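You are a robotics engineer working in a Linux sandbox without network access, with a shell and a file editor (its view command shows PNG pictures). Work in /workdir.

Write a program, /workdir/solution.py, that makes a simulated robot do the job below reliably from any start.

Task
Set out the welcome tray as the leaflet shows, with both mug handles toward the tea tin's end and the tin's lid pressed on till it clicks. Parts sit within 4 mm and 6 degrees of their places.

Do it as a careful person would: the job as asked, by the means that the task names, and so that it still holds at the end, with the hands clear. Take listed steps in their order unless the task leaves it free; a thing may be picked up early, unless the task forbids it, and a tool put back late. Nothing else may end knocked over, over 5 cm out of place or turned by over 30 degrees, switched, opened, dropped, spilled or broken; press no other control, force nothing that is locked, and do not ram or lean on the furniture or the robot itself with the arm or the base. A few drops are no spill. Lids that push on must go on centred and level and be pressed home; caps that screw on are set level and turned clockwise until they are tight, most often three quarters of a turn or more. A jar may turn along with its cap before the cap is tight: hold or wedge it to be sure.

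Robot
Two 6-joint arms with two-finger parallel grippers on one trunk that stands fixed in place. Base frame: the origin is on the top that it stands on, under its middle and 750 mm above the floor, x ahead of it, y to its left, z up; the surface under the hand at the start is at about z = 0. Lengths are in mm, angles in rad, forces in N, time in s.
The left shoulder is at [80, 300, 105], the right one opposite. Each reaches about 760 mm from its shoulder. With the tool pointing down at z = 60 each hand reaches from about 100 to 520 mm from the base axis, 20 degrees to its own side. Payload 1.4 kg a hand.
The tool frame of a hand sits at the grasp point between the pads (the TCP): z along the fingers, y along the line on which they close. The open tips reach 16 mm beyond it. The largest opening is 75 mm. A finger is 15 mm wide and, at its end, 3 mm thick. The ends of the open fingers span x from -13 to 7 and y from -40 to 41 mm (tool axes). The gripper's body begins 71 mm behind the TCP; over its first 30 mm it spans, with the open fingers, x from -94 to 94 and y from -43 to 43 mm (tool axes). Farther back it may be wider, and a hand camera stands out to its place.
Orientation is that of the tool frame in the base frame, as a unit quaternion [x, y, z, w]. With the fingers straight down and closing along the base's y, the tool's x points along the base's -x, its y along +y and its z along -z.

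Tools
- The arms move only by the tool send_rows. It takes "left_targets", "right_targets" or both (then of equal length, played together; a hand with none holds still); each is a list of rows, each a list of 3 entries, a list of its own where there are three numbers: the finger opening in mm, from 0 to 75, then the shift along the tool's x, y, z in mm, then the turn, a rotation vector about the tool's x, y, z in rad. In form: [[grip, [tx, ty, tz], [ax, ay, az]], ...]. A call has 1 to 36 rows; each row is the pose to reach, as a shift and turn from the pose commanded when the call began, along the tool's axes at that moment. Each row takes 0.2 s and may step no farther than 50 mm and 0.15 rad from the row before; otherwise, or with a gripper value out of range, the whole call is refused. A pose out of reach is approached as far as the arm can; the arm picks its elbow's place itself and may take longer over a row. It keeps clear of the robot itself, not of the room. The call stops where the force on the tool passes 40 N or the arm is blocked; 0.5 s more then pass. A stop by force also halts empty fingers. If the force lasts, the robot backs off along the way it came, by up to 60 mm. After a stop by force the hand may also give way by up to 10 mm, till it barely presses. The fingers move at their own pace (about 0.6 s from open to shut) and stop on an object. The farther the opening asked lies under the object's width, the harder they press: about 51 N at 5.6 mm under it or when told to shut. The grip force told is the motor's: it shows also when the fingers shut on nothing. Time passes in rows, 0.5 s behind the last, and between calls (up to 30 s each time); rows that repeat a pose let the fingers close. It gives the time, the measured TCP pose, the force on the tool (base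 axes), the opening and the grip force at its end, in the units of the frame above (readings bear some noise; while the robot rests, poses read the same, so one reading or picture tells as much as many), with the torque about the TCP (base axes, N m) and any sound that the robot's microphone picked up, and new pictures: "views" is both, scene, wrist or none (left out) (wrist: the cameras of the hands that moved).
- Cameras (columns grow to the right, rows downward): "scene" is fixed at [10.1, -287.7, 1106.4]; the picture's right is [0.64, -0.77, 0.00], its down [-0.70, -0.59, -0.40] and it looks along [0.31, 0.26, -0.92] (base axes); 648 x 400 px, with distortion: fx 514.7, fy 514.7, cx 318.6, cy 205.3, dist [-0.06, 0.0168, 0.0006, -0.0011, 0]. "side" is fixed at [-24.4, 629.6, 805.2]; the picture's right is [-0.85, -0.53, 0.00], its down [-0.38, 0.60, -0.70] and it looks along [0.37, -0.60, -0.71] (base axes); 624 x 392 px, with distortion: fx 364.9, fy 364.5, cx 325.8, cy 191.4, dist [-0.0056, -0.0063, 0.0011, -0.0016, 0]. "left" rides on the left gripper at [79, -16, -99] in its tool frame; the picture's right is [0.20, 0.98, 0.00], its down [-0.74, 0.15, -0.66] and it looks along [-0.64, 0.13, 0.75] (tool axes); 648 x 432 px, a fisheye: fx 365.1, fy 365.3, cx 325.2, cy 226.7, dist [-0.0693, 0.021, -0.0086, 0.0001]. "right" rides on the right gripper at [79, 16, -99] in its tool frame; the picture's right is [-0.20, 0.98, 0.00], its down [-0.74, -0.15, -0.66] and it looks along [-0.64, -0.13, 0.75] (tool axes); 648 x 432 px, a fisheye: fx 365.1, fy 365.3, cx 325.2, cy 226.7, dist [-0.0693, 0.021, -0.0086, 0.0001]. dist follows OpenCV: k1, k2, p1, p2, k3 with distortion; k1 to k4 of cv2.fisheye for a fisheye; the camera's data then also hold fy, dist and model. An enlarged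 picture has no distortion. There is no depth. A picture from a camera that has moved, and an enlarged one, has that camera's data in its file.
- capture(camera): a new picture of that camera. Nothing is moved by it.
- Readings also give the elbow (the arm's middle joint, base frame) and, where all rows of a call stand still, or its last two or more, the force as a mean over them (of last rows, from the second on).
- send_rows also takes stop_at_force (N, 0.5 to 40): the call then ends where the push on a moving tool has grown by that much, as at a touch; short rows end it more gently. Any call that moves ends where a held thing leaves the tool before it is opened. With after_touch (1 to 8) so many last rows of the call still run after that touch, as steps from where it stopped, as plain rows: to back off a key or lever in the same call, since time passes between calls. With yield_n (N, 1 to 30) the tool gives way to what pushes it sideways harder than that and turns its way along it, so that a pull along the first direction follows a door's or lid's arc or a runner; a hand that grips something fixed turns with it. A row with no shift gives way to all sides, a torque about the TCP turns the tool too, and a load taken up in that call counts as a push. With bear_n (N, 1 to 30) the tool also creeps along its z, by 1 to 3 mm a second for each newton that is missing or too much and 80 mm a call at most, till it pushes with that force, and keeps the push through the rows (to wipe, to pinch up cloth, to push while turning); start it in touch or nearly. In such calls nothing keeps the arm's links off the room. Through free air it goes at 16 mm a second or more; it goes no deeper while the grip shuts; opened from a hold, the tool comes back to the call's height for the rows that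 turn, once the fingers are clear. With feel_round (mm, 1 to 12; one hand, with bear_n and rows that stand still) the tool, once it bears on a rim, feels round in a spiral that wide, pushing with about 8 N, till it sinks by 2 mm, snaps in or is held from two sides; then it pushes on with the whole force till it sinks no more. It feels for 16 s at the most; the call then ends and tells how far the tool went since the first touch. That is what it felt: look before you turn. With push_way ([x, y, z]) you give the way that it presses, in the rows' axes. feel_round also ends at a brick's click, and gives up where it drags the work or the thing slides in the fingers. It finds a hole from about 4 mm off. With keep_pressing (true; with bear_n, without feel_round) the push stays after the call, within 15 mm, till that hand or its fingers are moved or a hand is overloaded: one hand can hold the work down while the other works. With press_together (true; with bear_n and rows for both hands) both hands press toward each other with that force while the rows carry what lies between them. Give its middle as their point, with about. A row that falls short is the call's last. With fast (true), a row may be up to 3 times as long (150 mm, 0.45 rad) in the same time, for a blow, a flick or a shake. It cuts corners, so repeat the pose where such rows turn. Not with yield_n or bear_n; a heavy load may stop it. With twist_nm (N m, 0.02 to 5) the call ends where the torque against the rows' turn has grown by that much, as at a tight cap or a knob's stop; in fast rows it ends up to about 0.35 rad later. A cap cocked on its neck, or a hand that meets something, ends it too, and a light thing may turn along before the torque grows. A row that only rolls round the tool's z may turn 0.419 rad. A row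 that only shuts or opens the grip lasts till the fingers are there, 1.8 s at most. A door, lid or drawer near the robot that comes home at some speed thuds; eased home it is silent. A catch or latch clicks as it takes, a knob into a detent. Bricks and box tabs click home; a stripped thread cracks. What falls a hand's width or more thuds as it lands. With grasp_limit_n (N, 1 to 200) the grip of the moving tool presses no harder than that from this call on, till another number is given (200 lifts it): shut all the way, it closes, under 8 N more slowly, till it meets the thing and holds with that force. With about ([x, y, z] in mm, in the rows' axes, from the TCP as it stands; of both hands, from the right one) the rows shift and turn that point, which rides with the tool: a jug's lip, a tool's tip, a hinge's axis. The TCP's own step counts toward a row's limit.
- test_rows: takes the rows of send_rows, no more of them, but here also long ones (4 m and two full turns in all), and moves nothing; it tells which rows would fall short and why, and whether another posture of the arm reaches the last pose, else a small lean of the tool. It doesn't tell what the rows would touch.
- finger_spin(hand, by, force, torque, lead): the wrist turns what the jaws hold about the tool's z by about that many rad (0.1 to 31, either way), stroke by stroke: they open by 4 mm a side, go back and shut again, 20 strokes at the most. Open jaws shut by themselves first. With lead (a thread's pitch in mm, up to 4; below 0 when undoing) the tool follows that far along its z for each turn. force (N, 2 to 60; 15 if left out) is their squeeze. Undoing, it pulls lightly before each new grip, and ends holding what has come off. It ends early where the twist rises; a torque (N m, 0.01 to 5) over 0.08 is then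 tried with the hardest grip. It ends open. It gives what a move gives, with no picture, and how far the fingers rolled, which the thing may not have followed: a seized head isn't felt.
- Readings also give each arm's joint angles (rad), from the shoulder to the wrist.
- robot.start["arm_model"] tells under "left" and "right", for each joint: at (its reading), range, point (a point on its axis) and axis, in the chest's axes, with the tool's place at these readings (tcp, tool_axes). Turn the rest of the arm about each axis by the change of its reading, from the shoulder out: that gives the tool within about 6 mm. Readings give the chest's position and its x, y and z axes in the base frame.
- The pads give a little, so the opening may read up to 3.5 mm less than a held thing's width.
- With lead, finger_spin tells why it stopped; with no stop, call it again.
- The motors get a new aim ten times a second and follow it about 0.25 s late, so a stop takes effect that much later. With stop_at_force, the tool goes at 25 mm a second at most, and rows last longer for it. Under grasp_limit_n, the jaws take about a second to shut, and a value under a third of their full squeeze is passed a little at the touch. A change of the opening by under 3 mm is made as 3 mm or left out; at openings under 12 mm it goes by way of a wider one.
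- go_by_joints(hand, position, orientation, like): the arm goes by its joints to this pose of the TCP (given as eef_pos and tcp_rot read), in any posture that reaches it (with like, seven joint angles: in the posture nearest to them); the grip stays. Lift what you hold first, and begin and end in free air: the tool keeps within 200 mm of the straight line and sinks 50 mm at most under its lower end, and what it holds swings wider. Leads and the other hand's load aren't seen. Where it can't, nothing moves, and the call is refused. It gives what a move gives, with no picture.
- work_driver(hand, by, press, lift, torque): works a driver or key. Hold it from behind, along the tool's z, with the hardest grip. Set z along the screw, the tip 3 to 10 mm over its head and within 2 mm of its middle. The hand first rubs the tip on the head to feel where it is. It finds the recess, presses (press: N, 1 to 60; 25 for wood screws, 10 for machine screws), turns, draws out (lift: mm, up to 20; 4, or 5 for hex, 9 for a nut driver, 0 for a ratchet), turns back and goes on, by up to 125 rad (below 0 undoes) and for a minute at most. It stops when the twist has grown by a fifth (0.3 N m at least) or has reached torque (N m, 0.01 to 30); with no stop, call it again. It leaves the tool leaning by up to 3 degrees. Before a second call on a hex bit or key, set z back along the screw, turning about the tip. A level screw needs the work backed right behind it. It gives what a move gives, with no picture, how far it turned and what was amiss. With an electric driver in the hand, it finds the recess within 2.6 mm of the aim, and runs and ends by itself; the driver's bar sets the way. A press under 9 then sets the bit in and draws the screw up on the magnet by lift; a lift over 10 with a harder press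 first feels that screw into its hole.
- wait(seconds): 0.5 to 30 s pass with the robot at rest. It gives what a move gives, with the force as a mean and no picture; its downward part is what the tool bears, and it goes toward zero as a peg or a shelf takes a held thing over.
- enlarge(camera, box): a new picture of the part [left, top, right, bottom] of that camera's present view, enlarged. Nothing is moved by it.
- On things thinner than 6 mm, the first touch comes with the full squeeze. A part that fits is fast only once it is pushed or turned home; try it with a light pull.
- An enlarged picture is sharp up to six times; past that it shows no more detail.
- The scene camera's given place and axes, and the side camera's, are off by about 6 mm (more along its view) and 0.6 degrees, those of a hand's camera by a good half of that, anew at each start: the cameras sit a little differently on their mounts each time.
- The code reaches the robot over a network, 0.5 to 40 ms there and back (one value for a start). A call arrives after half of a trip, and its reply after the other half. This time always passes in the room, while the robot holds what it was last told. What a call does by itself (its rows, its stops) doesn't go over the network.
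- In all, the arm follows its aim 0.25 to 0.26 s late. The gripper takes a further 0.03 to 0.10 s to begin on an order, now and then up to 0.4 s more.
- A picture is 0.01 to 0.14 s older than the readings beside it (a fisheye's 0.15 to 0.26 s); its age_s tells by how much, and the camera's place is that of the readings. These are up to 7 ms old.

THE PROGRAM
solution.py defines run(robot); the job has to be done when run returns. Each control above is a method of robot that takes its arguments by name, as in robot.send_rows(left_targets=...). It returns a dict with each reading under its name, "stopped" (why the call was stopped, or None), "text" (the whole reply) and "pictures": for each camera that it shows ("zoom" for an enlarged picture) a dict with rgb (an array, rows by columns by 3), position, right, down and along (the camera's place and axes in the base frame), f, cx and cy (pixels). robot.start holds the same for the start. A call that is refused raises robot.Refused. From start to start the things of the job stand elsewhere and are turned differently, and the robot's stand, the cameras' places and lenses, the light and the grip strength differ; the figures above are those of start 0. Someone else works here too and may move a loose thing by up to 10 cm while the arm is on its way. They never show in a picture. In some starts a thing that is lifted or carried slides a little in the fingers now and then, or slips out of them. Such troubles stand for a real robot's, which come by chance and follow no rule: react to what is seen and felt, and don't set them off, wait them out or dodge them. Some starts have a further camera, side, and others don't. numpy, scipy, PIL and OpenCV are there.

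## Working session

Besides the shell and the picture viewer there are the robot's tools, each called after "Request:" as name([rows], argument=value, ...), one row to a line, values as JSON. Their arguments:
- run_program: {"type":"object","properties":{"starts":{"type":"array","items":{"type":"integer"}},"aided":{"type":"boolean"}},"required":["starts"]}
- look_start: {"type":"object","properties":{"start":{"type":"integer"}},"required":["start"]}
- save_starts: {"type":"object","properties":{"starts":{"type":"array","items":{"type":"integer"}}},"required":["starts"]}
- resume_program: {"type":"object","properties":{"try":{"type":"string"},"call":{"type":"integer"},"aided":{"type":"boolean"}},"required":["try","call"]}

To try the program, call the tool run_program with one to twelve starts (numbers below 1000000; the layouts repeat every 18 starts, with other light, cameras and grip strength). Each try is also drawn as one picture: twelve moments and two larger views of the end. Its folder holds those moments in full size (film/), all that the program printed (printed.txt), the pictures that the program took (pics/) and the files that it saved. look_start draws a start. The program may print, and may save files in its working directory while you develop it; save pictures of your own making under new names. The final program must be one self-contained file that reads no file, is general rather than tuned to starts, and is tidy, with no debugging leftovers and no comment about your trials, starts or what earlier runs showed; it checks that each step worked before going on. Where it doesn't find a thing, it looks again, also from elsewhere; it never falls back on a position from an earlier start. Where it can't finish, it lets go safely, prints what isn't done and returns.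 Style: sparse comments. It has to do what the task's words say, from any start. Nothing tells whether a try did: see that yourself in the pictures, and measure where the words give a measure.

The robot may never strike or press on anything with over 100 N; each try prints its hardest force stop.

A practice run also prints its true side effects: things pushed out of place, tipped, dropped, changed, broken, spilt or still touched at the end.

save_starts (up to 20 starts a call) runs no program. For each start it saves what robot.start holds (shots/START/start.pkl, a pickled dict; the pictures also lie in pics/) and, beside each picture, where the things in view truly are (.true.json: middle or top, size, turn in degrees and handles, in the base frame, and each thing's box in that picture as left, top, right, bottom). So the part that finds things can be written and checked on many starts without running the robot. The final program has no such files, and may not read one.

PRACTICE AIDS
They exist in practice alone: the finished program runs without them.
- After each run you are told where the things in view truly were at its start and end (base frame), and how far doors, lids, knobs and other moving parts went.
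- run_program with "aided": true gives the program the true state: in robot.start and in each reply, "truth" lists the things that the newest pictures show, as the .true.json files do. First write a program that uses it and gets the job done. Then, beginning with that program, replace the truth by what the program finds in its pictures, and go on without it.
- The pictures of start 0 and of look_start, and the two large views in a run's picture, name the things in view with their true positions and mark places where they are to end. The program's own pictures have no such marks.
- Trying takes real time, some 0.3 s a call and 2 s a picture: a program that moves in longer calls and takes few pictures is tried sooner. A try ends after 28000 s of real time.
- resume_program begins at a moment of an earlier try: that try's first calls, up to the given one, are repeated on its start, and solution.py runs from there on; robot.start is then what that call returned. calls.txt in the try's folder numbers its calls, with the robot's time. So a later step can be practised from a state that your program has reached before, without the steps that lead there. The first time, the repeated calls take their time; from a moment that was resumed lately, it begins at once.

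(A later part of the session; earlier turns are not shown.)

```bash
cd /workdir; cat > mont.py <<'E'
import sys,cv2,numpy as np
def mont(files,out,cols=3,scale=1.0):
    ims=[cv2.imread(f) if isinstance(f,str) else f for f in files]
    ims=[cv2.resize(i,None,fx=scale,fy=scale,interpolation=cv2.INTER_CUBIC if scale>1 else cv2.INTER_AREA) for i in ims]
    h=max(i.shape[0] for i in ims); w=max(i.shape[1] for i in ims)
    rows=(len(ims)+cols-1)//cols
    M=np.zeros((rows*h,cols*w,3),np.uint8)
    for k,i in enumerate(ims):
        M[k//cols*h:k//cols*h+i.shape[0],k%cols*w:k%cols*w+i.shape[1]]=i
    cv2.imwrite(out,M)
if __name__=='__main__':
    mont(sys.argv[4:],sys.argv[1],int(sys.argv[2]),float(sys.argv[3]))
E
mkdir -p v; python3 mont.py v/a.png 3 1 shots/{0,1,2,3,4,5,6,7,8}/pics/000_scene.png;  python3 mont.py v/b.png 3 1 shots/{9,10,11,12,13,14,15,16,17}/pics/000_scene.png
python3 - <<'E'
import json,pickle
for s in range(18):
    t=json.load(open(f'shots/{s}/pics/000_scene.true.json'))
    st=pickle.load(open(f'shots/{s}/start.pkl','rb'))
    print('==',s,st['left_eef_pos'],st['right_eef_pos'],st['chest position'],st['pictures']['scene']['position'],list(st['pictures']))
    for x in t['things']:
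        if 'size' in x: print('  ',x['name'],x['centre'],x['size'],x['yaw'],x['tilt'] or '')
        else: print('  ',x['name'],x['centre'])
E
```

```text
== 0 [397.5, 297.1, 115.6] [240.6, -494.7, 122.8] [0.1, 0.1, 105.0] [  10.1 -287.7 1106.4] ['scene', 'right', 'left', 'side']
   welcome tray [314.0, 18.0, 11.0] [356.0, 196.0, 22.0] -87.0 
   infuser mug [262.0, 281.0, 51.0] [98.0, 68.0, 85.0] -167.0 
   tea infuser [376.0, 282.0, 43.0] [66.0, 64.0, 69.0] 88.0 
   infuser lid [304.0, -412.0, 24.0] [58.0, 58.0, 31.0] 7.0 
   mineral water bottle [478.0, -281.0, 90.0] [54.0, 54.0, 164.0] -142.0 
   infuser mug [267.0, 392.0, 51.0] [98.0, 68.0, 85.0] 148.0 
   tea infuser [380.0, 381.0, 43.0] [66.0, 64.0, 69.0] 88.0 
   infuser lid [459.0, 329.0, 24.0] [58.0, 58.0, 31.0] 88.0 
   mineral water bottle [392.0, -502.0, 40.0] [54.0, 54.0, 164.0] 170.0 80
   tea tin [385.0, -235.0, 43.0] [52.0, 52.0, 70.0] 44.0 
   tin lid [333.0, -332.0, 16.0] [55.0, 55.0, 15.0] -16.0 
   mug board [356.0, 332.0, 4.0] [200.0, 270.0, 8.0] -92.0 
   bottle board [355.0, -324.0, 4.0] [200.0, 270.0, 8.0] -90.0 
   duster [637.0, 385.0, 19.0]
   hand brush [490.0, -730.0, 69.0] [284.0, 36.0, 78.0] 160.0 
   tray leaflet [619.0, -6.0, 133.0] [420.0, 193.0, 265.0] -92.0 
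== 1 [396.5, 297.1, 119.5] [251.7, -482.1, 124.6] [0.0, -0.1, 105.0] [  90.   -69.9 1091.6] ['scene', 'right', 'left', 'side']
   welcome tray [337.0, 8.0, 11.0] [356.0, 196.0, 22.0] -89.0 
   infuser mug [261.0, 284.0, 51.0] [98.0, 68.0, 85.0] -167.0 
   tea infuser [375.0, 284.0, 43.0] [66.0, 64.0, 69.0] 88.0 
   infuser lid [258.0, -431.0, 22.0] [58.0, 58.0, 31.0] -62.0 22
   mineral water bottle [472.0, -119.0, 26.0] [54.0, 54.0, 164.0] -2.0 90
   infuser mug [266.0, 395.0, 51.0] [98.0, 68.0, 85.0] 148.0 
   tea infuser [379.0, 384.0, 43.0] [66.0, 64.0, 69.0] 88.0 
   infuser lid [458.0, 331.0, 24.0] [58.0, 58.0, 31.0] 88.0 
   mineral water bottle [453.0, -370.0, 90.0] [54.0, 54.0, 164.0] -70.0 
   tea tin [361.0, -410.0, 43.0] [52.0, 52.0, 70.0] 117.0 
   tin lid [269.0, -277.0, 16.0] [55.0, 55.0, 15.0] 73.0 
   mug board [355.0, 335.0, 4.0] [200.0, 270.0, 8.0] -92.0 
   bottle board [355.0, -325.0, 4.0] [200.0, 270.0, 8.0] -90.0 
   duster [637.0, 385.0, 19.0]
   hand brush [490.0, -730.0, 69.0] [284.0, 36.0, 78.0] 160.0 
   tray leaflet [631.0, 11.0, 133.0] [420.0, 193.0, 265.0] -91.0 
== 2 [396.9, 296.3, 125.2] [302.8, -297.1, 127.3] [-0.0, 0.1, 104.9] [ 236.6  442.6 1391.1] ['scene', 'right', 'left', 'side']
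   welcome tray [294.0, 36.0, 11.0] [356.0, 196.0, 22.0] 107.0 
   infuser mug [214.0, 333.0, 51.0] [98.0, 68.0, 85.0] -162.0 
   tea infuser [327.0, 344.0, 43.0] [66.0, 64.0, 69.0] 93.0 
   infuser lid [255.0, -377.0, 24.0] [58.0, 58.0, 31.0] -87.0 
   mineral water bottle [410.0, -266.0, 90.0] [54.0, 54.0, 164.0] -105.0 
   infuser mug [208.0, 444.0, 51.0] [98.0, 68.0, 85.0] 153.0 
   tea infuser [321.0, 444.0, 43.0] [66.0, 64.0, 69.0] 93.0 
   infuser lid [405.0, 399.0, 24.0] [58.0, 58.0, 31.0] 93.0 
   mineral water bottle [400.0, -364.0, 90.0] [54.0, 54.0, 164.0] 102.0 
   tea tin [312.0, -258.0, 43.0] [52.0, 52.0, 70.0] -84.0 
   tin lid [225.0, -292.0, 16.0] [55.0, 55.0, 15.0] 96.0 
   bottle board [317.0, -302.0, 4.0] [200.0, 270.0, 8.0] -84.0 
   mug board [302.0, 393.0, 4.0] [200.0, 270.0, 8.0] -87.0 
   duster [587.0, 435.0, 19.0]
   duster [569.0, -309.0, 19.0]
   tray leaflet [567.0, 53.0, 133.0] [420.0, 193.0, 265.0] -86.0 
== 3 [397.2, 296.2, 104.3] [396.7, -296.7, 122.1] [-0.1, 0.0, 105.1] [  40.5 -185.  1071.9] ['scene', 'right', 'left', 'side']
   welcome tray [291.0, -53.0, 11.0] [356.0, 196.0, 22.0] -89.0 
   infuser mug [213.0, 231.0, 51.0] [98.0, 68.0, 85.0] -165.0 
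   tea infuser [327.0, 235.0, 43.0] [66.0, 64.0, 69.0] 90.0 
   infuser lid [228.0, -419.0, 24.0] [58.0, 58.0, 31.0] 117.0 
   mineral water bottle [456.0, -202.0, 27.0] [54.0, 54.0, 164.0] -180.0 90
   infuser mug [214.0, 342.0, 51.0] [98.0, 68.0, 85.0] 150.0 
   tea infuser [327.0, 335.0, 43.0] [66.0, 64.0, 69.0] 90.0 
   infuser lid [408.0, 285.0, 24.0] [58.0, 58.0, 31.0] 90.0 
   mineral water bottle [373.0, -480.0, 90.0] [54.0, 54.0, 164.0] 147.0 
   tea tin [257.0, -301.0, 43.0] [52.0, 52.0, 70.0] 132.0 
   tin lid [352.0, -381.0, 16.0] [55.0, 55.0, 15.0] 12.0 
   mug board [305.0, 285.0, 4.0] [200.0, 270.0, 8.0] -90.0 
   bottle board [274.0, -378.0, 4.0] [200.0, 270.0, 8.0] -98.0 
   duster [587.0, 335.0, 19.0]
   duster [569.0, -409.0, 19.0]
   tray leaflet [565.0, -61.0, 133.0] [420.0, 193.0, 265.0] -87.0 
== 4 [223.6, 507.5, 118.9] [395.3, -297.3, 123.0] [-0.2, 0.0, 105.0] [  59.9   47.6 1087.4] ['scene', 'right', 'left', 'side']
   welcome tray [340.0, 119.0, 11.0] [356.0, 196.0, 22.0] -94.0 
   infuser mug [259.0, 396.0, 51.0] [98.0, 68.0, 85.0] -163.0 
   tea infuser [373.0, 402.0, 43.0] [66.0, 64.0, 69.0] 92.0 
   infuser lid [349.0, -216.0, 24.0] [58.0, 58.0, 31.0] 178.0 
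   mineral water bottle [453.0, -135.0, 90.0] [54.0, 54.0, 164.0] -11.0 
   infuser mug [258.0, 507.0, 51.0] [98.0, 68.0, 85.0] 152.0 
   tea infuser [371.0, 502.0, 43.0] [66.0, 64.0, 69.0] 92.0 
   infuser lid [453.0, 455.0, 24.0] [58.0, 58.0, 31.0] 92.0 
   mineral water bottle [310.0, -131.0, 90.0] [54.0, 54.0, 164.0] -102.0 
   tea tin [265.0, -338.0, 41.0] [52.0, 52.0, 70.0] -71.0 17
   tin lid [356.0, -327.0, 15.0] [55.0, 55.0, 15.0] 64.0 17
   bottle board [355.0, -225.0, 4.0] [200.0, 270.0, 8.0] -90.0 
   mug board [350.0, 452.0, 4.0] [200.0, 270.0, 8.0] -88.0 
   duster [619.0, -259.0, 19.0]
   hand brush [490.0, -630.0, 69.0] [284.0, 36.0, 78.0] 160.0 
   duster [637.0, 485.0, 19.0]
== 5 [393.9, 297.0, 122.0] [304.7, -296.9, 126.6] [-0.1, 0.2, 104.9] [ 174.5 -127.3 1185.8] ['scene', 'right', 'left', 'side']
   welcome tray [320.0, 5.0, 11.0] [356.0, 196.0, 22.0] -90.0 
   infuser mug [263.0, 281.0, 51.0] [98.0, 68.0, 85.0] -165.0 
   tea infuser [377.0, 285.0, 43.0] [66.0, 64.0, 69.0] 90.0 
   infuser lid [281.0, -411.0, 24.0] [58.0, 58.0, 31.0] 155.0 
   mineral water bottle [406.0, -259.0, 90.0] [54.0, 54.0, 164.0] 103.0 
   infuser mug [264.0, 392.0, 51.0] [98.0, 68.0, 85.0] 150.0 
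   tea infuser [377.0, 385.0, 43.0] [66.0, 64.0, 69.0] 90.0 
   infuser lid [458.0, 335.0, 24.0] [58.0, 58.0, 31.0] 90.0 
   mineral water bottle [463.0, -501.0, 40.0] [54.0, 54.0, 164.0] 46.0 80
   tea tin [307.0, -237.0, 43.0] [52.0, 52.0, 70.0] -176.0 
   tin lid [275.0, -333.0, 16.0] [55.0, 55.0, 15.0] -1.0 
   mug board [355.0, 335.0, 4.0] [200.0, 270.0, 8.0] -90.0 
   bottle board [355.0, -324.0, 4.0] [200.0, 270.0, 8.0] -90.0 
   duster [637.0, 385.0, 19.0]
   duster [619.0, -359.0, 19.0]
   tray leaflet [615.0, 5.0, 133.0] [420.0, 193.0, 265.0] -90.0 
== 6 [397.7, 296.5, 115.7] [253.9, -480.0, 120.9] [0.1, 0.0, 105.0] [  12.4 -158.6 1054.4] ['scene', 'right', 'left', 'side']
   welcome tray [324.0, 11.0, 11.0] [356.0, 196.0, 22.0] -97.0 
   infuser mug [263.0, 281.0, 51.0] [98.0, 68.0, 85.0] -165.0 
   tea infuser [377.0, 285.0, 43.0] [66.0, 64.0, 69.0] 90.0 
   infuser lid [314.0, -410.0, 24.0] [58.0, 58.0, 31.0] -131.0 
   mineral water bottle [449.0, -234.0, 90.0] [54.0, 54.0, 164.0] 10.0 
   infuser mug [264.0, 392.0, 51.0] [98.0, 68.0, 85.0] 150.0 
   tea infuser [377.0, 385.0, 43.0] [66.0, 64.0, 69.0] 90.0 
   infuser lid [458.0, 335.0, 24.0] [58.0, 58.0, 31.0] 90.0 
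   mineral water bottle [418.0, -395.0, 90.0] [54.0, 54.0, 164.0] -120.0 
   tea tin [365.0, -258.0, 43.0] [52.0, 52.0, 70.0] 54.0 
   tin lid [275.0, -227.0, 16.0] [55.0, 55.0, 15.0] 171.0 
   mug board [355.0, 335.0, 4.0] [200.0, 270.0, 8.0] -90.0 
   bottle board [355.0, -325.0, 4.0] [200.0, 270.0, 8.0] -90.0 
   duster [637.0, 385.0, 19.0]
   hand brush [490.0, -730.0, 69.0] [284.0, 36.0, 78.0] 160.0 
   tray leaflet [625.0, -31.0, 133.0] [420.0, 193.0, 265.0] -92.0 
== 7 [397.7, 296.7, 120.4] [397.6, -296.8, 123.3] [0.0, 0.0, 105.1] [  87.   460.1 1374.7] ['scene', 'right', 'left', 'side']
   welcome tray [284.0, -17.0, 11.0] [356.0, 196.0, 22.0] -96.0 
   infuser mug [215.0, 279.0, 51.0] [98.0, 68.0, 85.0] -162.0 
   tea infuser [329.0, 288.0, 43.0] [66.0, 64.0, 69.0] 93.0 
   infuser lid [310.0, -423.0, 24.0] [58.0, 58.0, 31.0] -152.0 
   mineral water bottle [396.0, -296.0, 90.0] [54.0, 54.0, 164.0] -84.0 
   infuser mug [211.0, 391.0, 51.0] [98.0, 68.0, 85.0] 153.0 
   tea infuser [324.0, 388.0, 43.0] [66.0, 64.0, 69.0] 93.0 
   infuser lid [407.0, 342.0, 24.0] [58.0, 58.0, 31.0] 93.0 
   mineral water bottle [415.0, -419.0, 90.0] [54.0, 54.0, 164.0] -52.0 
   tea tin [268.0, -261.0, 43.0] [52.0, 52.0, 70.0] -143.0 
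   tin lid [277.0, -339.0, 16.0] [55.0, 55.0, 15.0] -90.0 
   mug board [304.0, 337.0, 4.0] [200.0, 270.0, 8.0] -87.0 
   bottle board [303.0, -354.0, 4.0] [200.0, 270.0, 8.0] -84.0 
   duster [569.0, -359.0, 19.0]
   duster [587.0, 385.0, 19.0]
   tray leaflet [527.0, -9.0, 133.0] [420.0, 193.0, 265.0] -93.0 
== 8 [396.5, 297.1, 118.2] [397.3, -296.4, 122.8] [0.1, 0.1, 105.0] [ 279.5 -367.3 1417.7] ['scene', 'right', 'left', 'side']
   welcome tray [335.0, 24.0, 11.0] [356.0, 196.0, 22.0] -90.0 
   infuser mug [259.0, 300.0, 51.0] [98.0, 68.0, 85.0] -168.0 
   tea infuser [373.0, 298.0, 43.0] [66.0, 64.0, 69.0] 87.0 
   infuser lid [331.0, -428.0, 24.0] [58.0, 58.0, 31.0] -62.0 
   mineral water bottle [499.0, -147.0, 27.0] [54.0, 54.0, 164.0] -179.0 90
   infuser mug [267.0, 411.0, 51.0] [98.0, 68.0, 85.0] 147.0 
   tea infuser [379.0, 398.0, 43.0] [66.0, 64.0, 69.0] 87.0 
   infuser lid [457.0, 343.0, 24.0] [58.0, 58.0, 31.0] 87.0 
   mineral water bottle [477.0, -374.0, 90.0] [54.0, 54.0, 164.0] 24.0 
   tea tin [347.0, -320.0, 43.0] [52.0, 52.0, 70.0] -174.0 
   tin lid [268.0, -317.0, 16.0] [55.0, 55.0, 15.0] 86.0 
   mug board [354.0, 349.0, 4.0] [200.0, 270.0, 8.0] -93.0 
   bottle board [357.0, -342.0, 4.0] [200.0, 270.0, 8.0] -94.0 
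   duster [619.0, -359.0, 19.0]
   duster [637.0, 385.0, 19.0]
   tray leaflet [613.0, -19.0, 133.0] [420.0, 193.0, 265.0] -90.0 
== 9 [256.7, 480.5, 116.4] [397.0, -296.6, 122.0] [0.0, -0.0, 104.9] [  71.5  264.  1037.8] ['scene', 'right', 'left', 'side']
   welcome tray [337.0, 63.0, 11.0] [356.0, 196.0, 22.0] -86.0 
   infuser mug [265.0, 325.0, 51.0] [98.0, 68.0, 85.0] -165.0 
   tea infuser [380.0, 329.0, 43.0] [66.0, 64.0, 69.0] 90.0 
   infuser lid [355.0, -325.0, 24.0] [58.0, 58.0, 31.0] 90.0 
   mineral water bottle [465.0, -195.0, 90.0] [54.0, 54.0, 164.0] 52.0 
   infuser mug [266.0, 436.0, 51.0] [98.0, 68.0, 85.0] 150.0 
   tea infuser [379.0, 429.0, 43.0] [66.0, 64.0, 69.0] 90.0 
   infuser lid [460.0, 379.0, 24.0] [58.0, 58.0, 31.0] 90.0 
   mineral water bottle [473.0, -312.0, 90.0] [54.0, 54.0, 164.0] 118.0 
   tea tin [327.0, -179.0, 43.0] [52.0, 52.0, 70.0] 8.0 
   tin lid [265.0, -255.0, 16.0] [55.0, 55.0, 15.0] 90.0 
   bottle board [355.0, -275.0, 4.0] [200.0, 270.0, 8.0] -90.0 
   mug board [357.0, 379.0, 4.0] [200.0, 270.0, 8.0] -90.0 
   duster [619.0, -309.0, 19.0]
   hand brush [490.0, -680.0, 69.0] [284.0, 36.0, 78.0] 160.0 
   duster [637.0, 435.0, 19.0]
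== 10 [397.8, 296.4, 112.1] [303.9, -296.8, 125.2] [0.1, 0.1, 105.0] [ 236.2  284.9 1453.9] ['scene', 'right', 'left', 'side']
   welcome tray [322.0, 45.0, 11.0] [356.0, 196.0, 22.0] -94.0 
   infuser mug [211.0, 357.0, 51.0] [98.0, 68.0, 85.0] -164.0 
   tea infuser [325.0, 363.0, 43.0] [66.0, 64.0, 69.0] 91.0 
   infuser lid [335.0, -367.0, 24.0] [58.0, 58.0, 31.0] -101.0 
   mineral water bottle [386.0, -199.0, 90.0] [54.0, 54.0, 164.0] -1.0 
   infuser mug [211.0, 469.0, 51.0] [98.0, 68.0, 85.0] 151.0 
   tea infuser [324.0, 463.0, 43.0] [66.0, 64.0, 69.0] 91.0 
   infuser lid [406.0, 414.0, 24.0] [58.0, 58.0, 31.0] 91.0 
   mineral water bottle [420.0, -313.0, 90.0] [54.0, 54.0, 164.0] -137.0 
   tea tin [313.0, -188.0, 43.0] [52.0, 52.0, 70.0] -90.0 
   tin lid [220.0, -215.0, 16.0] [55.0, 55.0, 15.0] 136.0 
   bottle board [305.0, -275.0, 4.0] [200.0, 270.0, 8.0] -90.0 
   mug board [303.0, 412.0, 4.0] [200.0, 270.0, 8.0] -89.0 
   duster [587.0, 435.0, 19.0]
   duster [569.0, -309.0, 19.0]
   tray leaflet [561.0, 42.0, 133.0] [420.0, 193.0, 265.0] -88.0 
== 11 [398.5, 296.7, 115.5] [398.3, -297.0, 121.2] [-0.0, 0.1, 105.0] [ 500.1 -323.6 1028.4] ['scene', 'right', 'left', 'side']
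   welcome tray [270.0, -95.0, 11.0] [356.0, 196.0, 22.0] -90.0 
   infuser mug [208.0, 187.0, 51.0] [98.0, 68.0, 85.0] -168.0 
   tea infuser [322.0, 184.0, 43.0] [66.0, 64.0, 69.0] 87.0 
   infuser lid [224.0, -328.0, 24.0] [58.0, 58.0, 31.0] 154.0 
   mineral water bottle [416.0, -476.0, 90.0] [54.0, 54.0, 164.0] 173.0 
   infuser mug [216.0, 298.0, 51.0] [98.0, 68.0, 85.0] 147.0 
   tea infuser [328.0, 284.0, 43.0] [66.0, 64.0, 69.0] 87.0 
   infuser lid [406.0, 229.0, 24.0] [58.0, 58.0, 31.0] 87.0 
   mineral water bottle [316.0, -482.0, 90.0] [54.0, 54.0, 164.0] -137.0 
   tea tin [323.0, -359.0, 43.0] [52.0, 52.0, 70.0] 95.0 
   tin lid [218.0, -487.0, 16.0] [55.0, 55.0, 15.0] -74.0 
   mug board [303.0, 235.0, 4.0] [200.0, 270.0, 8.0] -93.0 
   bottle board [305.0, -425.0, 4.0] [200.0, 270.0, 8.0] -90.0 
   duster [587.0, 285.0, 19.0]
   tray leaflet [554.0, -147.0, 133.0] [420.0, 193.0, 265.0] -90.0 
   duster [569.0, -459.0, 19.0]
== 12 [396.5, 296.2, 116.5] [244.8, -490.5, 119.1] [0.1, -0.0, 105.0] [  69.6  -64.  1085. ] ['scene', 'right', 'left', 'side']
   welcome tray [318.0, -8.0, 11.0] [356.0, 196.0, 22.0] -84.0 
   infuser mug [265.0, 278.0, 51.0] [98.0, 68.0, 85.0] -161.0 
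   tea infuser [379.0, 289.0, 43.0] [66.0, 64.0, 69.0] 94.0 
   infuser lid [277.0, -433.0, 22.0] [58.0, 58.0, 31.0] 96.0 20
   mineral water bottle [447.0, -300.0, 90.0] [54.0, 54.0, 164.0] -97.0 
   infuser mug [259.0, 389.0, 51.0] [98.0, 68.0, 85.0] 154.0 
   tea infuser [372.0, 389.0, 43.0] [66.0, 64.0, 69.0] 94.0 
   infuser lid [456.0, 344.0, 24.0] [58.0, 58.0, 31.0] 94.0 
   mineral water bottle [418.0, -402.0, 90.0] [54.0, 54.0, 164.0] -43.0 
   tea tin [350.0, -288.0, 43.0] [52.0, 52.0, 70.0] -97.0 
   tin lid [281.0, -244.0, 16.0] [55.0, 55.0, 15.0] 100.0 
   mug board [353.0, 338.0, 4.0] [200.0, 270.0, 8.0] -86.0 
   bottle board [344.0, -333.0, 4.0] [200.0, 270.0, 8.0] -97.0 
   duster [637.0, 385.0, 19.0]
   hand brush [490.0, -730.0, 69.0] [284.0, 36.0, 78.0] 160.0 
   tray leaflet [617.0, -12.0, 133.0] [420.0, 193.0, 265.0] -88.0 
== 13 [394.9, 297.3, 124.2] [304.1, -296.9, 125.9] [-0.1, 0.1, 105.1] [ 211.2  404.6 1050.8] ['scene', 'right', 'left', 'side']
   welcome tray [281.0, 104.0, 11.0] [356.0, 196.0, 22.0] 74.0 
   infuser mug [207.0, 379.0, 51.0] [98.0, 68.0, 85.0] -167.0 
   tea infuser [321.0, 379.0, 43.0] [66.0, 64.0, 69.0] 88.0 
   infuser lid [257.0, -319.0, 24.0] [58.0, 58.0, 31.0] -57.0 
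   mineral water bottle [402.0, -168.0, 90.0] [54.0, 54.0, 164.0] -45.0 
   infuser mug [212.0, 490.0, 51.0] [98.0, 68.0, 85.0] 148.0 
   tea infuser [324.0, 479.0, 43.0] [66.0, 64.0, 69.0] 88.0 
   infuser lid [404.0, 427.0, 24.0] [58.0, 58.0, 31.0] 88.0 
   mineral water bottle [416.0, -285.0, 90.0] [54.0, 54.0, 164.0] -67.0 
   tea tin [305.0, -180.0, 43.0] [52.0, 52.0, 70.0] -90.0 
   tin lid [215.0, -205.0, 16.0] [55.0, 55.0, 15.0] 90.0 
   bottle board [305.0, -225.0, 4.0] [200.0, 270.0, 8.0] -90.0 
   mug board [301.0, 430.0, 4.0] [200.0, 270.0, 8.0] -92.0 
   tray leaflet [572.0, 127.0, 133.0] [420.0, 193.0, 265.0] -88.0 
   duster [569.0, -259.0, 19.0]
   duster [587.0, 485.0, 19.0]
== 14 [397.1, 296.7, 117.4] [213.4, -510.7, 122.2] [-0.0, -0.1, 104.9] [ -65.4 -108.9 1044.8] ['scene', 'right', 'left', 'side']
   welcome tray [342.0, -59.0, 11.0] [356.0, 196.0, 22.0] -84.0 
   infuser mug [258.0, 241.0, 51.0] [98.0, 68.0, 85.0] -168.0 
   tea infuser [373.0, 239.0, 43.0] [66.0, 64.0, 69.0] 87.0 
   infuser lid [382.0, -445.0, 24.0] [58.0, 58.0, 31.0] 173.0 
   mineral water bottle [450.0, -326.0, 90.0] [54.0, 54.0, 164.0] 77.0 
   infuser mug [265.0, 352.0, 51.0] [98.0, 68.0, 85.0] 147.0 
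   tea infuser [378.0, 339.0, 43.0] [66.0, 64.0, 69.0] 87.0 
   infuser lid [456.0, 285.0, 24.0] [58.0, 58.0, 31.0] 87.0 
   mineral water bottle [483.0, -464.0, 90.0] [54.0, 54.0, 164.0] 44.0 
   tea tin [370.0, -283.0, 41.0] [52.0, 52.0, 70.0] -171.0 18
   tin lid [276.0, -395.0, 16.0] [55.0, 55.0, 15.0] 144.0 
   mug board [353.0, 290.0, 4.0] [200.0, 270.0, 8.0] -93.0 
   bottle board [363.0, -396.0, 4.0] [200.0, 270.0, 8.0] -94.0 
   duster [637.0, 335.0, 19.0]
   hand brush [490.0, -780.0, 69.0] [284.0, 36.0, 78.0] 160.0 
   tray leaflet [631.0, -31.0, 133.0] [420.0, 193.0, 265.0] -90.0 
== 15 [394.1, 297.3, 120.3] [399.1, -296.8, 122.9] [0.1, 0.2, 104.9] [ 419.6 -374.3 1136.1] ['scene', 'right', 'left', 'side']
   welcome tray [320.0, 5.0, 11.0] [356.0, 196.0, 22.0] -90.0 
   infuser mug [263.0, 281.0, 51.0] [98.0, 68.0, 85.0] -165.0 
   tea infuser [377.0, 285.0, 43.0] [66.0, 64.0, 69.0] 90.0 
   infuser lid [350.0, -314.0, 24.0] [58.0, 58.0, 31.0] -17.0 
   mineral water bottle [453.0, -279.0, 90.0] [54.0, 54.0, 164.0] -90.0 
   infuser mug [264.0, 392.0, 51.0] [98.0, 68.0, 85.0] 150.0 
   tea infuser [377.0, 385.0, 43.0] [66.0, 64.0, 69.0] 90.0 
   infuser lid [458.0, 335.0, 24.0] [58.0, 58.0, 31.0] 90.0 
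   mineral water bottle [461.0, -501.0, 40.0] [54.0, 54.0, 164.0] 180.0 80
   tea tin [317.0, -234.0, 43.0] [52.0, 52.0, 70.0] 93.0 
   tin lid [378.0, -414.0, 16.0] [55.0, 55.0, 15.0] 7.0 
   mug board [355.0, 335.0, 4.0] [200.0, 270.0, 8.0] -90.0 
   bottle board [355.0, -324.0, 4.0] [200.0, 270.0, 8.0] -90.0 
   duster [619.0, -359.0, 19.0]
   duster [637.0, 385.0, 19.0]
   tray leaflet [615.0, 5.0, 133.0] [420.0, 193.0, 265.0] -90.0 
== 16 [396.9, 296.6, 119.0] [378.5, -406.1, 122.2] [-0.0, -0.0, 105.0] [ 164.3  -68.7 1102.3] ['scene', 'right', 'left', 'side']
   welcome tray [316.0, 22.0, 11.0] [356.0, 196.0, 22.0] -90.0 
   infuser mug [260.0, 277.0, 51.0] [98.0, 68.0, 85.0] -163.0 
   tea infuser [374.0, 284.0, 43.0] [66.0, 64.0, 69.0] 92.0 
   infuser lid [347.0, -434.0, 21.0] [58.0, 58.0, 31.0] -104.0 19
   mineral water bottle [385.0, -255.0, 90.0] [54.0, 54.0, 164.0] 32.0 
   infuser mug [258.0, 388.0, 51.0] [98.0, 68.0, 85.0] 152.0 
   tea infuser [371.0, 384.0, 43.0] [66.0, 64.0, 69.0] 92.0 
   infuser lid [453.0, 336.0, 24.0] [58.0, 58.0, 31.0] 92.0 
   mineral water bottle [459.0, -419.0, 90.0] [54.0, 54.0, 164.0] 67.0 
   tea tin [366.0, -346.0, 43.0] [52.0, 52.0, 70.0] 126.0 
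   tin lid [297.0, -217.0, 14.0] [55.0, 55.0, 15.0] -88.0 14
   mug board [350.0, 333.0, 4.0] [200.0, 270.0, 8.0] -88.0 
   bottle board [355.0, -325.0, 4.0] [200.0, 270.0, 8.0] -90.0 
   duster [619.0, -359.0, 19.0]
   duster [637.0, 385.0, 19.0]
   hand brush [490.0, -730.0, 69.0] [284.0, 36.0, 78.0] 160.0 
== 17 [271.7, 464.7, 116.7] [258.0, -474.0, 121.7] [0.1, 0.2, 105.1] [  54.    11.5 1169.1] ['scene', 'right', 'left', 'side']
   welcome tray [320.0, 55.0, 11.0] [356.0, 196.0, 22.0] -90.0 
   infuser mug [263.0, 331.0, 51.0] [98.0, 68.0, 85.0] -165.0 
   tea infuser [377.0, 335.0, 43.0] [66.0, 64.0, 69.0] 90.0 
   infuser lid [270.0, -230.0, 24.0] [58.0, 58.0, 31.0] -156.0 
   mineral water bottle [453.0, -229.0, 90.0] [54.0, 54.0, 164.0] -90.0 
   infuser mug [264.0, 442.0, 51.0] [98.0, 68.0, 85.0] 150.0 
   tea infuser [377.0, 435.0, 43.0] [66.0, 64.0, 69.0] 90.0 
   infuser lid [458.0, 385.0, 24.0] [58.0, 58.0, 31.0] 90.0 
   mineral water bottle [476.0, -451.0, 40.0] [54.0, 54.0, 164.0] 133.0 80
   tea tin [380.0, -285.0, 43.0] [52.0, 52.0, 70.0] -16.0 
   tin lid [261.0, -380.0, 14.0] [55.0, 55.0, 15.0] 127.0 15
   mug board [355.0, 385.0, 4.0] [200.0, 270.0, 8.0] -90.0 
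   bottle board [355.0, -274.0, 4.0] [200.0, 270.0, 8.0] -90.0 
   hand brush [490.0, -680.0, 69.0] [284.0, 36.0, 78.0] 160.0 
   duster [637.0, 435.0, 19.0]
   duster [619.0, -309.0, 19.0]
```

View /workdir/v/a.png

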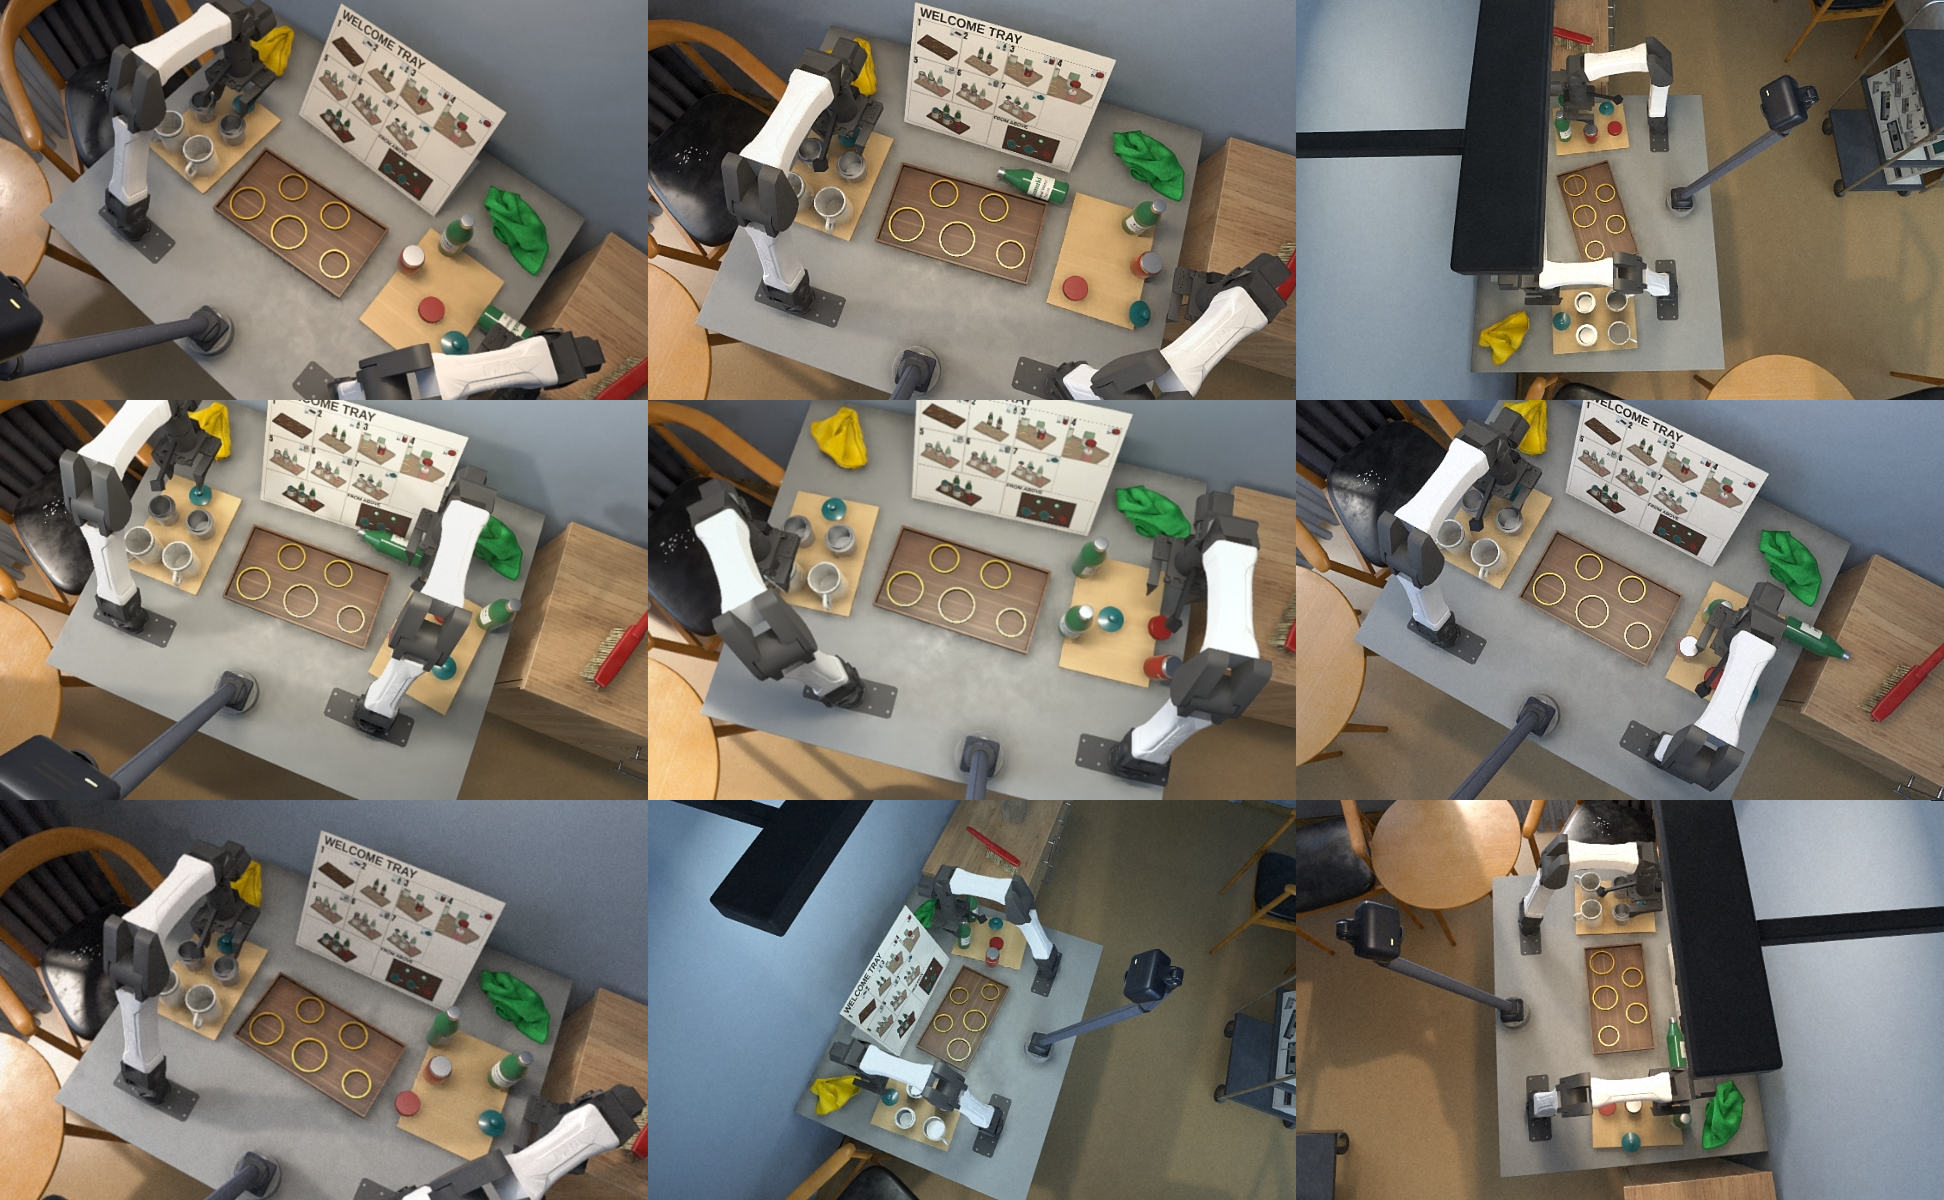

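View /workdir/v/b.png

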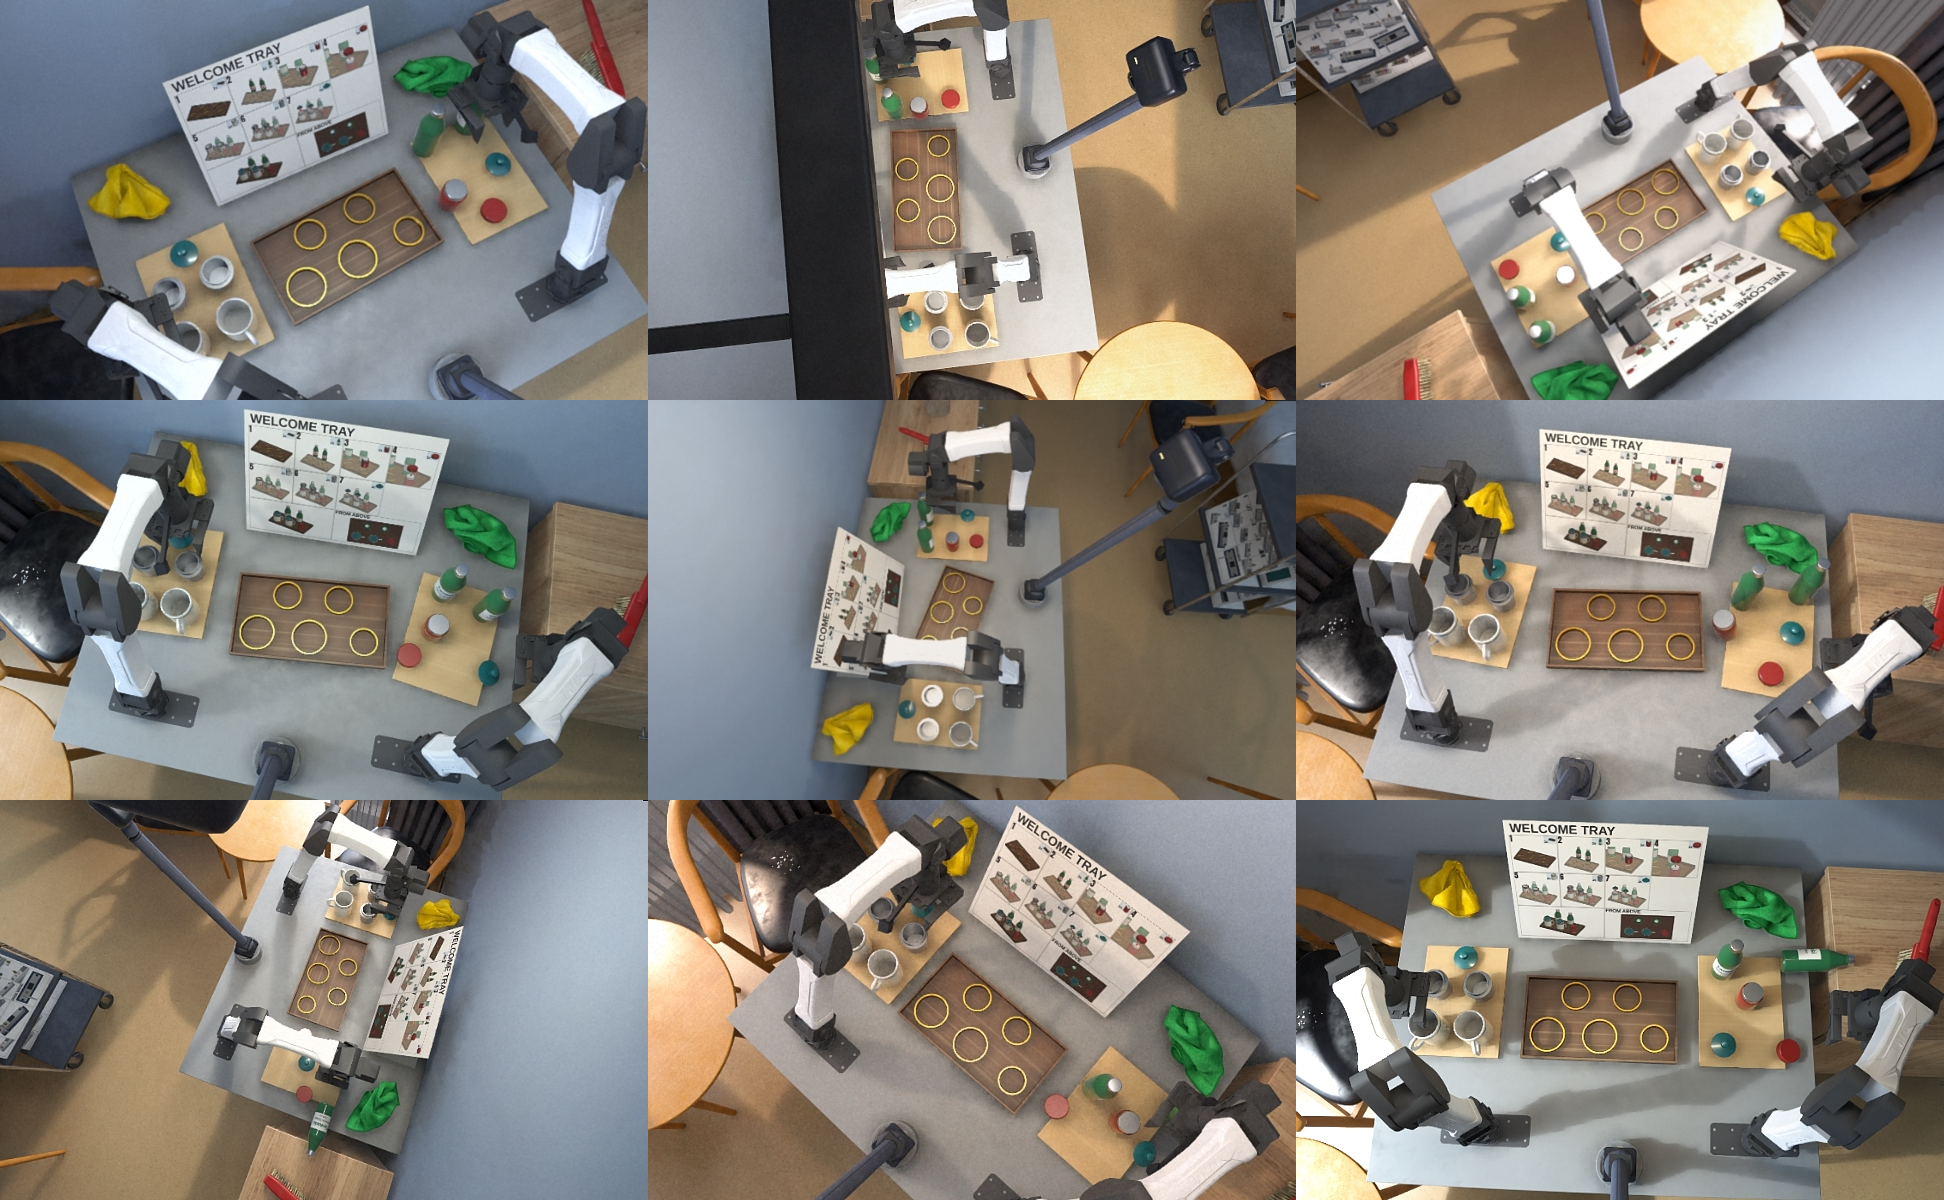

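```bash
cd /workdir; cat > solution.py <<'E'
import pickle
def run(robot):
    print([a for a in dir(robot) if not a.startswith('_')])
    for box in ([205,15,415,150],[210,35,310,100],[305,40,410,105],[210,75,310,140],[295,85,400,150],[220,165,395,275],[390,130,570,280],[110,130,230,270]):
        r=robot.enlarge(camera='scene',box=box)
        print(r['text'])
        for c,p in r['pictures'].items(): print(c,{a:(b if a!='rgb' else b.shape) for a,b in p.items()})
E
```

```text
(no output)
```

Request:
run_program(starts=[17])

```text
start 17: the program ran to its end; ended at 0 s after 8 calls; force stops 0; side effects: none; picture: runs/002_start17/film.png
truly, at the start (base frame, mm): welcome tray middle [320.0, 55.0, 11.0], turned -90.0 degrees; infuser mug middle [263.0, 331.0, 51.0], turned -165.0 degrees; tea infuser middle [377.0, 335.0, 43.0], turned 90.0 degrees; infuser lid middle [270.0, -230.0, 24.0], turned -156.0 degrees; mineral water bottle middle [453.0, -229.0, 90.0], turned -90.0 degrees; infuser mug middle [264.0, 442.0, 51.0], turned 150.0 degrees; tea infuser middle [377.0, 435.0, 43.0], turned 90.0 degrees; infuser lid middle [458.0, 385.0, 24.0], turned 90.0 degrees; mineral water bottle middle [476.0, -451.0, 40.0], turned 133.0 degrees; tea tin middle [380.0, -285.0, 43.0], turned -16.0 degrees; tin lid middle [261.0, -380.0, 14.0], turned 127.0 degrees; mug board middle [355.0, 385.0, 4.0], turned -90.0 degrees; bottle board middle [355.0, -274.0, 4.0], turned -90.0 degrees; hand brush middle [490.0, -680.0, 69.0], turned 160.0 degrees; duster middle [637.0, 435.0, 19.0], its own corners [[595.0, 437.0, 2.0], [580.0, 369.0, 18.0], [577.0, 366.0, 20.0], [668.0, 534.0, 2.0]], 25% lying open; duster middle [619.0, -309.0, 19.0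], its own corners [[696.0, -290.0, 2.0], [603.0, -333.0, 2.0], [544.0, -418.0, 2.0], [678.0, -257.0, 5.0]], 29% lying open
truly, at the end (base frame, mm): welcome tray middle [320.0, 55.0, 11.0], turned -90.0 degrees; infuser mug middle [263.0, 331.0, 51.0], turned -165.0 degrees; tea infuser middle [377.0, 335.0, 43.0], turned 90.0 degrees; infuser lid middle [270.0, -230.0, 24.0], turned -156.0 degrees; mineral water bottle middle [453.0, -229.0, 90.0], turned -90.0 degrees; infuser mug middle [264.0, 442.0, 51.0], turned 150.0 degrees; tea infuser middle [377.0, 435.0, 43.0], turned 90.0 degrees; infuser lid middle [458.0, 385.0, 24.0], turned 90.0 degrees; mineral water bottle middle [476.0, -451.0, 40.0], turned 133.0 degrees; tea tin middle [380.0, -285.0, 43.0], turned -16.0 degrees; tin lid middle [261.0, -380.0, 14.0], turned 127.0 degrees; mug board middle [355.0, 385.0, 4.0], turned -90.0 degrees; bottle board middle [355.0, -274.0, 4.0], turned -90.0 degrees; hand brush middle [490.0, -680.0, 69.0], turned 160.0 degrees; duster middle [637.0, 435.0, 19.0], its own corners [[595.0, 437.0, 2.0], [580.0, 369.0, 18.0], [577.0, 366.0, 20.0], [668.0, 534.0, 2.0]], 25% lying open; duster middle [619.0, -309.0, 19.0], its own corners [[696.0, -290.0, 2.0], [603.0, -333.0, 2.0], [544.0, -418.0, 2.0], [678.0, -257.0, 5.0]], 29% lying open
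['Refused', 'start']
2.90 times; it has an f, cx and cy of its own
zoom {'position': array([  54. ,   11.5, 1169.1]), 'right': array([ 0.0313, -0.9995,  0.    ]), 'down': array([-0.9663, -0.0303, -0.2556]), 'along': array([ 0.2555,  0.008 , -0.9668]), 'f': 1467.5, 'cx': 348.8, 'cy': 558.2, 'age_s': 0.051, 'rgb': (398, 648, 3)}
5.99 times; it has an f, cx and cy of its own
zoom {'position': array([  54. ,   11.5, 1169.1]), 'right': array([ 0.0313, -0.9995,  0.    ]), 'down': array([-0.9663, -0.0303, -0.2556]), 'along': array([ 0.2555,  0.008 , -0.9668]), 'f': 3032.0, 'cx': 677.8, 'cy': 1030.2, 'age_s': 0.034, 'rgb': (398, 648, 3)}
6.01 times; it has an f, cx and cy of its own
zoom {'position': array([  54. ,   11.5, 1169.1]), 'right': array([ 0.0313, -0.9995,  0.    ]), 'down': array([-0.9663, -0.0303, -0.2556]), 'along': array([ 0.2555,  0.008 , -0.9668]), 'f': 3039.9, 'cx': 87.5, 'cy': 1001.9, 'age_s': 0.051, 'rgb': (398, 648, 3)}
6.05 times; it has an f, cx and cy of its own
zoom {'position': array([  54. ,   11.5, 1169.1]), 'right': array([ 0.0313, -0.9995,  0.    ]), 'down': array([-0.9663, -0.0303, -0.2556]), 'along': array([ 0.2555,  0.008 , -0.9668]), 'f': 3059.8, 'cx': 680.3, 'cy': 792.9, 'age_s': 0.034, 'rgb': (398, 648, 3)}
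6.06 times; it has an f, cx and cy of its own
zoom {'position': array([  54. ,   11.5, 1169.1]), 'right': array([ 0.0313, -0.9995,  0.    ]), 'down': array([-0.9663, -0.0303, -0.2556]), 'along': array([ 0.2555,  0.008 , -0.9668]), 'f': 3067.8, 'cx': 147.5, 'cy': 733.3, 'age_s': 0.051, 'rgb': (398, 648, 3)}
3.61 times; it has an f, cx and cy of its own
zoom {'position': array([  54. ,   11.5, 1169.1]), 'right': array([ 0.0313, -0.9995,  0.    ]), 'down': array([-0.9663, -0.0303, -0.2556]), 'along': array([ 0.2555,  0.008 , -0.9668]), 'f': 1826.3, 'cx': 364.0, 'cy': 145.6, 'age_s': 0.024, 'rgb': (398, 648, 3)}
2.61 times; it has an f, cx and cy of its own
zoom {'position': array([  54. ,   11.5, 1169.1]), 'right': array([ 0.0313, -0.9995,  0.    ]), 'down': array([-0.9663, -0.0303, -0.2556]), 'along': array([ 0.2555,  0.008 , -0.9668]), 'f': 1320.0, 'cx': -103.0, 'cy': 199.8, 'age_s': 0.041, 'rgb': (398, 648, 3)}
2.81 times; it has an f, cx and cy of its own
zoom {'position': array([  54. ,   11.5, 1169.1]), 'right': array([ 0.0313, -0.9995,  0.    ]), 'down': array([-0.9663, -0.0303, -0.2556]), 'along': array([ 0.2555,  0.008 , -0.9668]), 'f': 1423.7, 'cx': 744.9, 'cy': 214.0, 'age_s': 0.024, 'rgb': (398, 648, 3)}
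```

```bash
cd /workdir; ls -R runs/002_start17; cd runs/002_start17/pics; python3 /workdir/mont.py /workdir/v/a.png 2 1.4 00[1-5]*zoom.png;  python3 /workdir/mont.py /workdir/v/b.png 2 1.4 00[6-8]*zoom.png
```

```text
runs/002_start17:
calls.txt
film
film.png
pics
printed.txt
solution.py

runs/002_start17/film:
00_0s.png
01_0s.png
02_0s.png
03_0s.png
04_0s.png
05_0s.png
06_0s.png
07_0s.png
08_0s.png
09_0s.png
10_0s.png
11_0s.png

runs/002_start17/pics:
000_left.json
000_left.png
000_right.json
000_right.png
000_scene.json
000_scene.png
000_side.json
000_side.png
001_zoom.json
001_zoom.png
002_zoom.json
002_zoom.png
003_zoom.json
003_zoom.png
004_zoom.json
004_zoom.png
005_zoom.json
005_zoom.png
006_zoom.json
006_zoom.png
007_zoom.json
007_zoom.png
008_zoom.json
008_zoom.png
```

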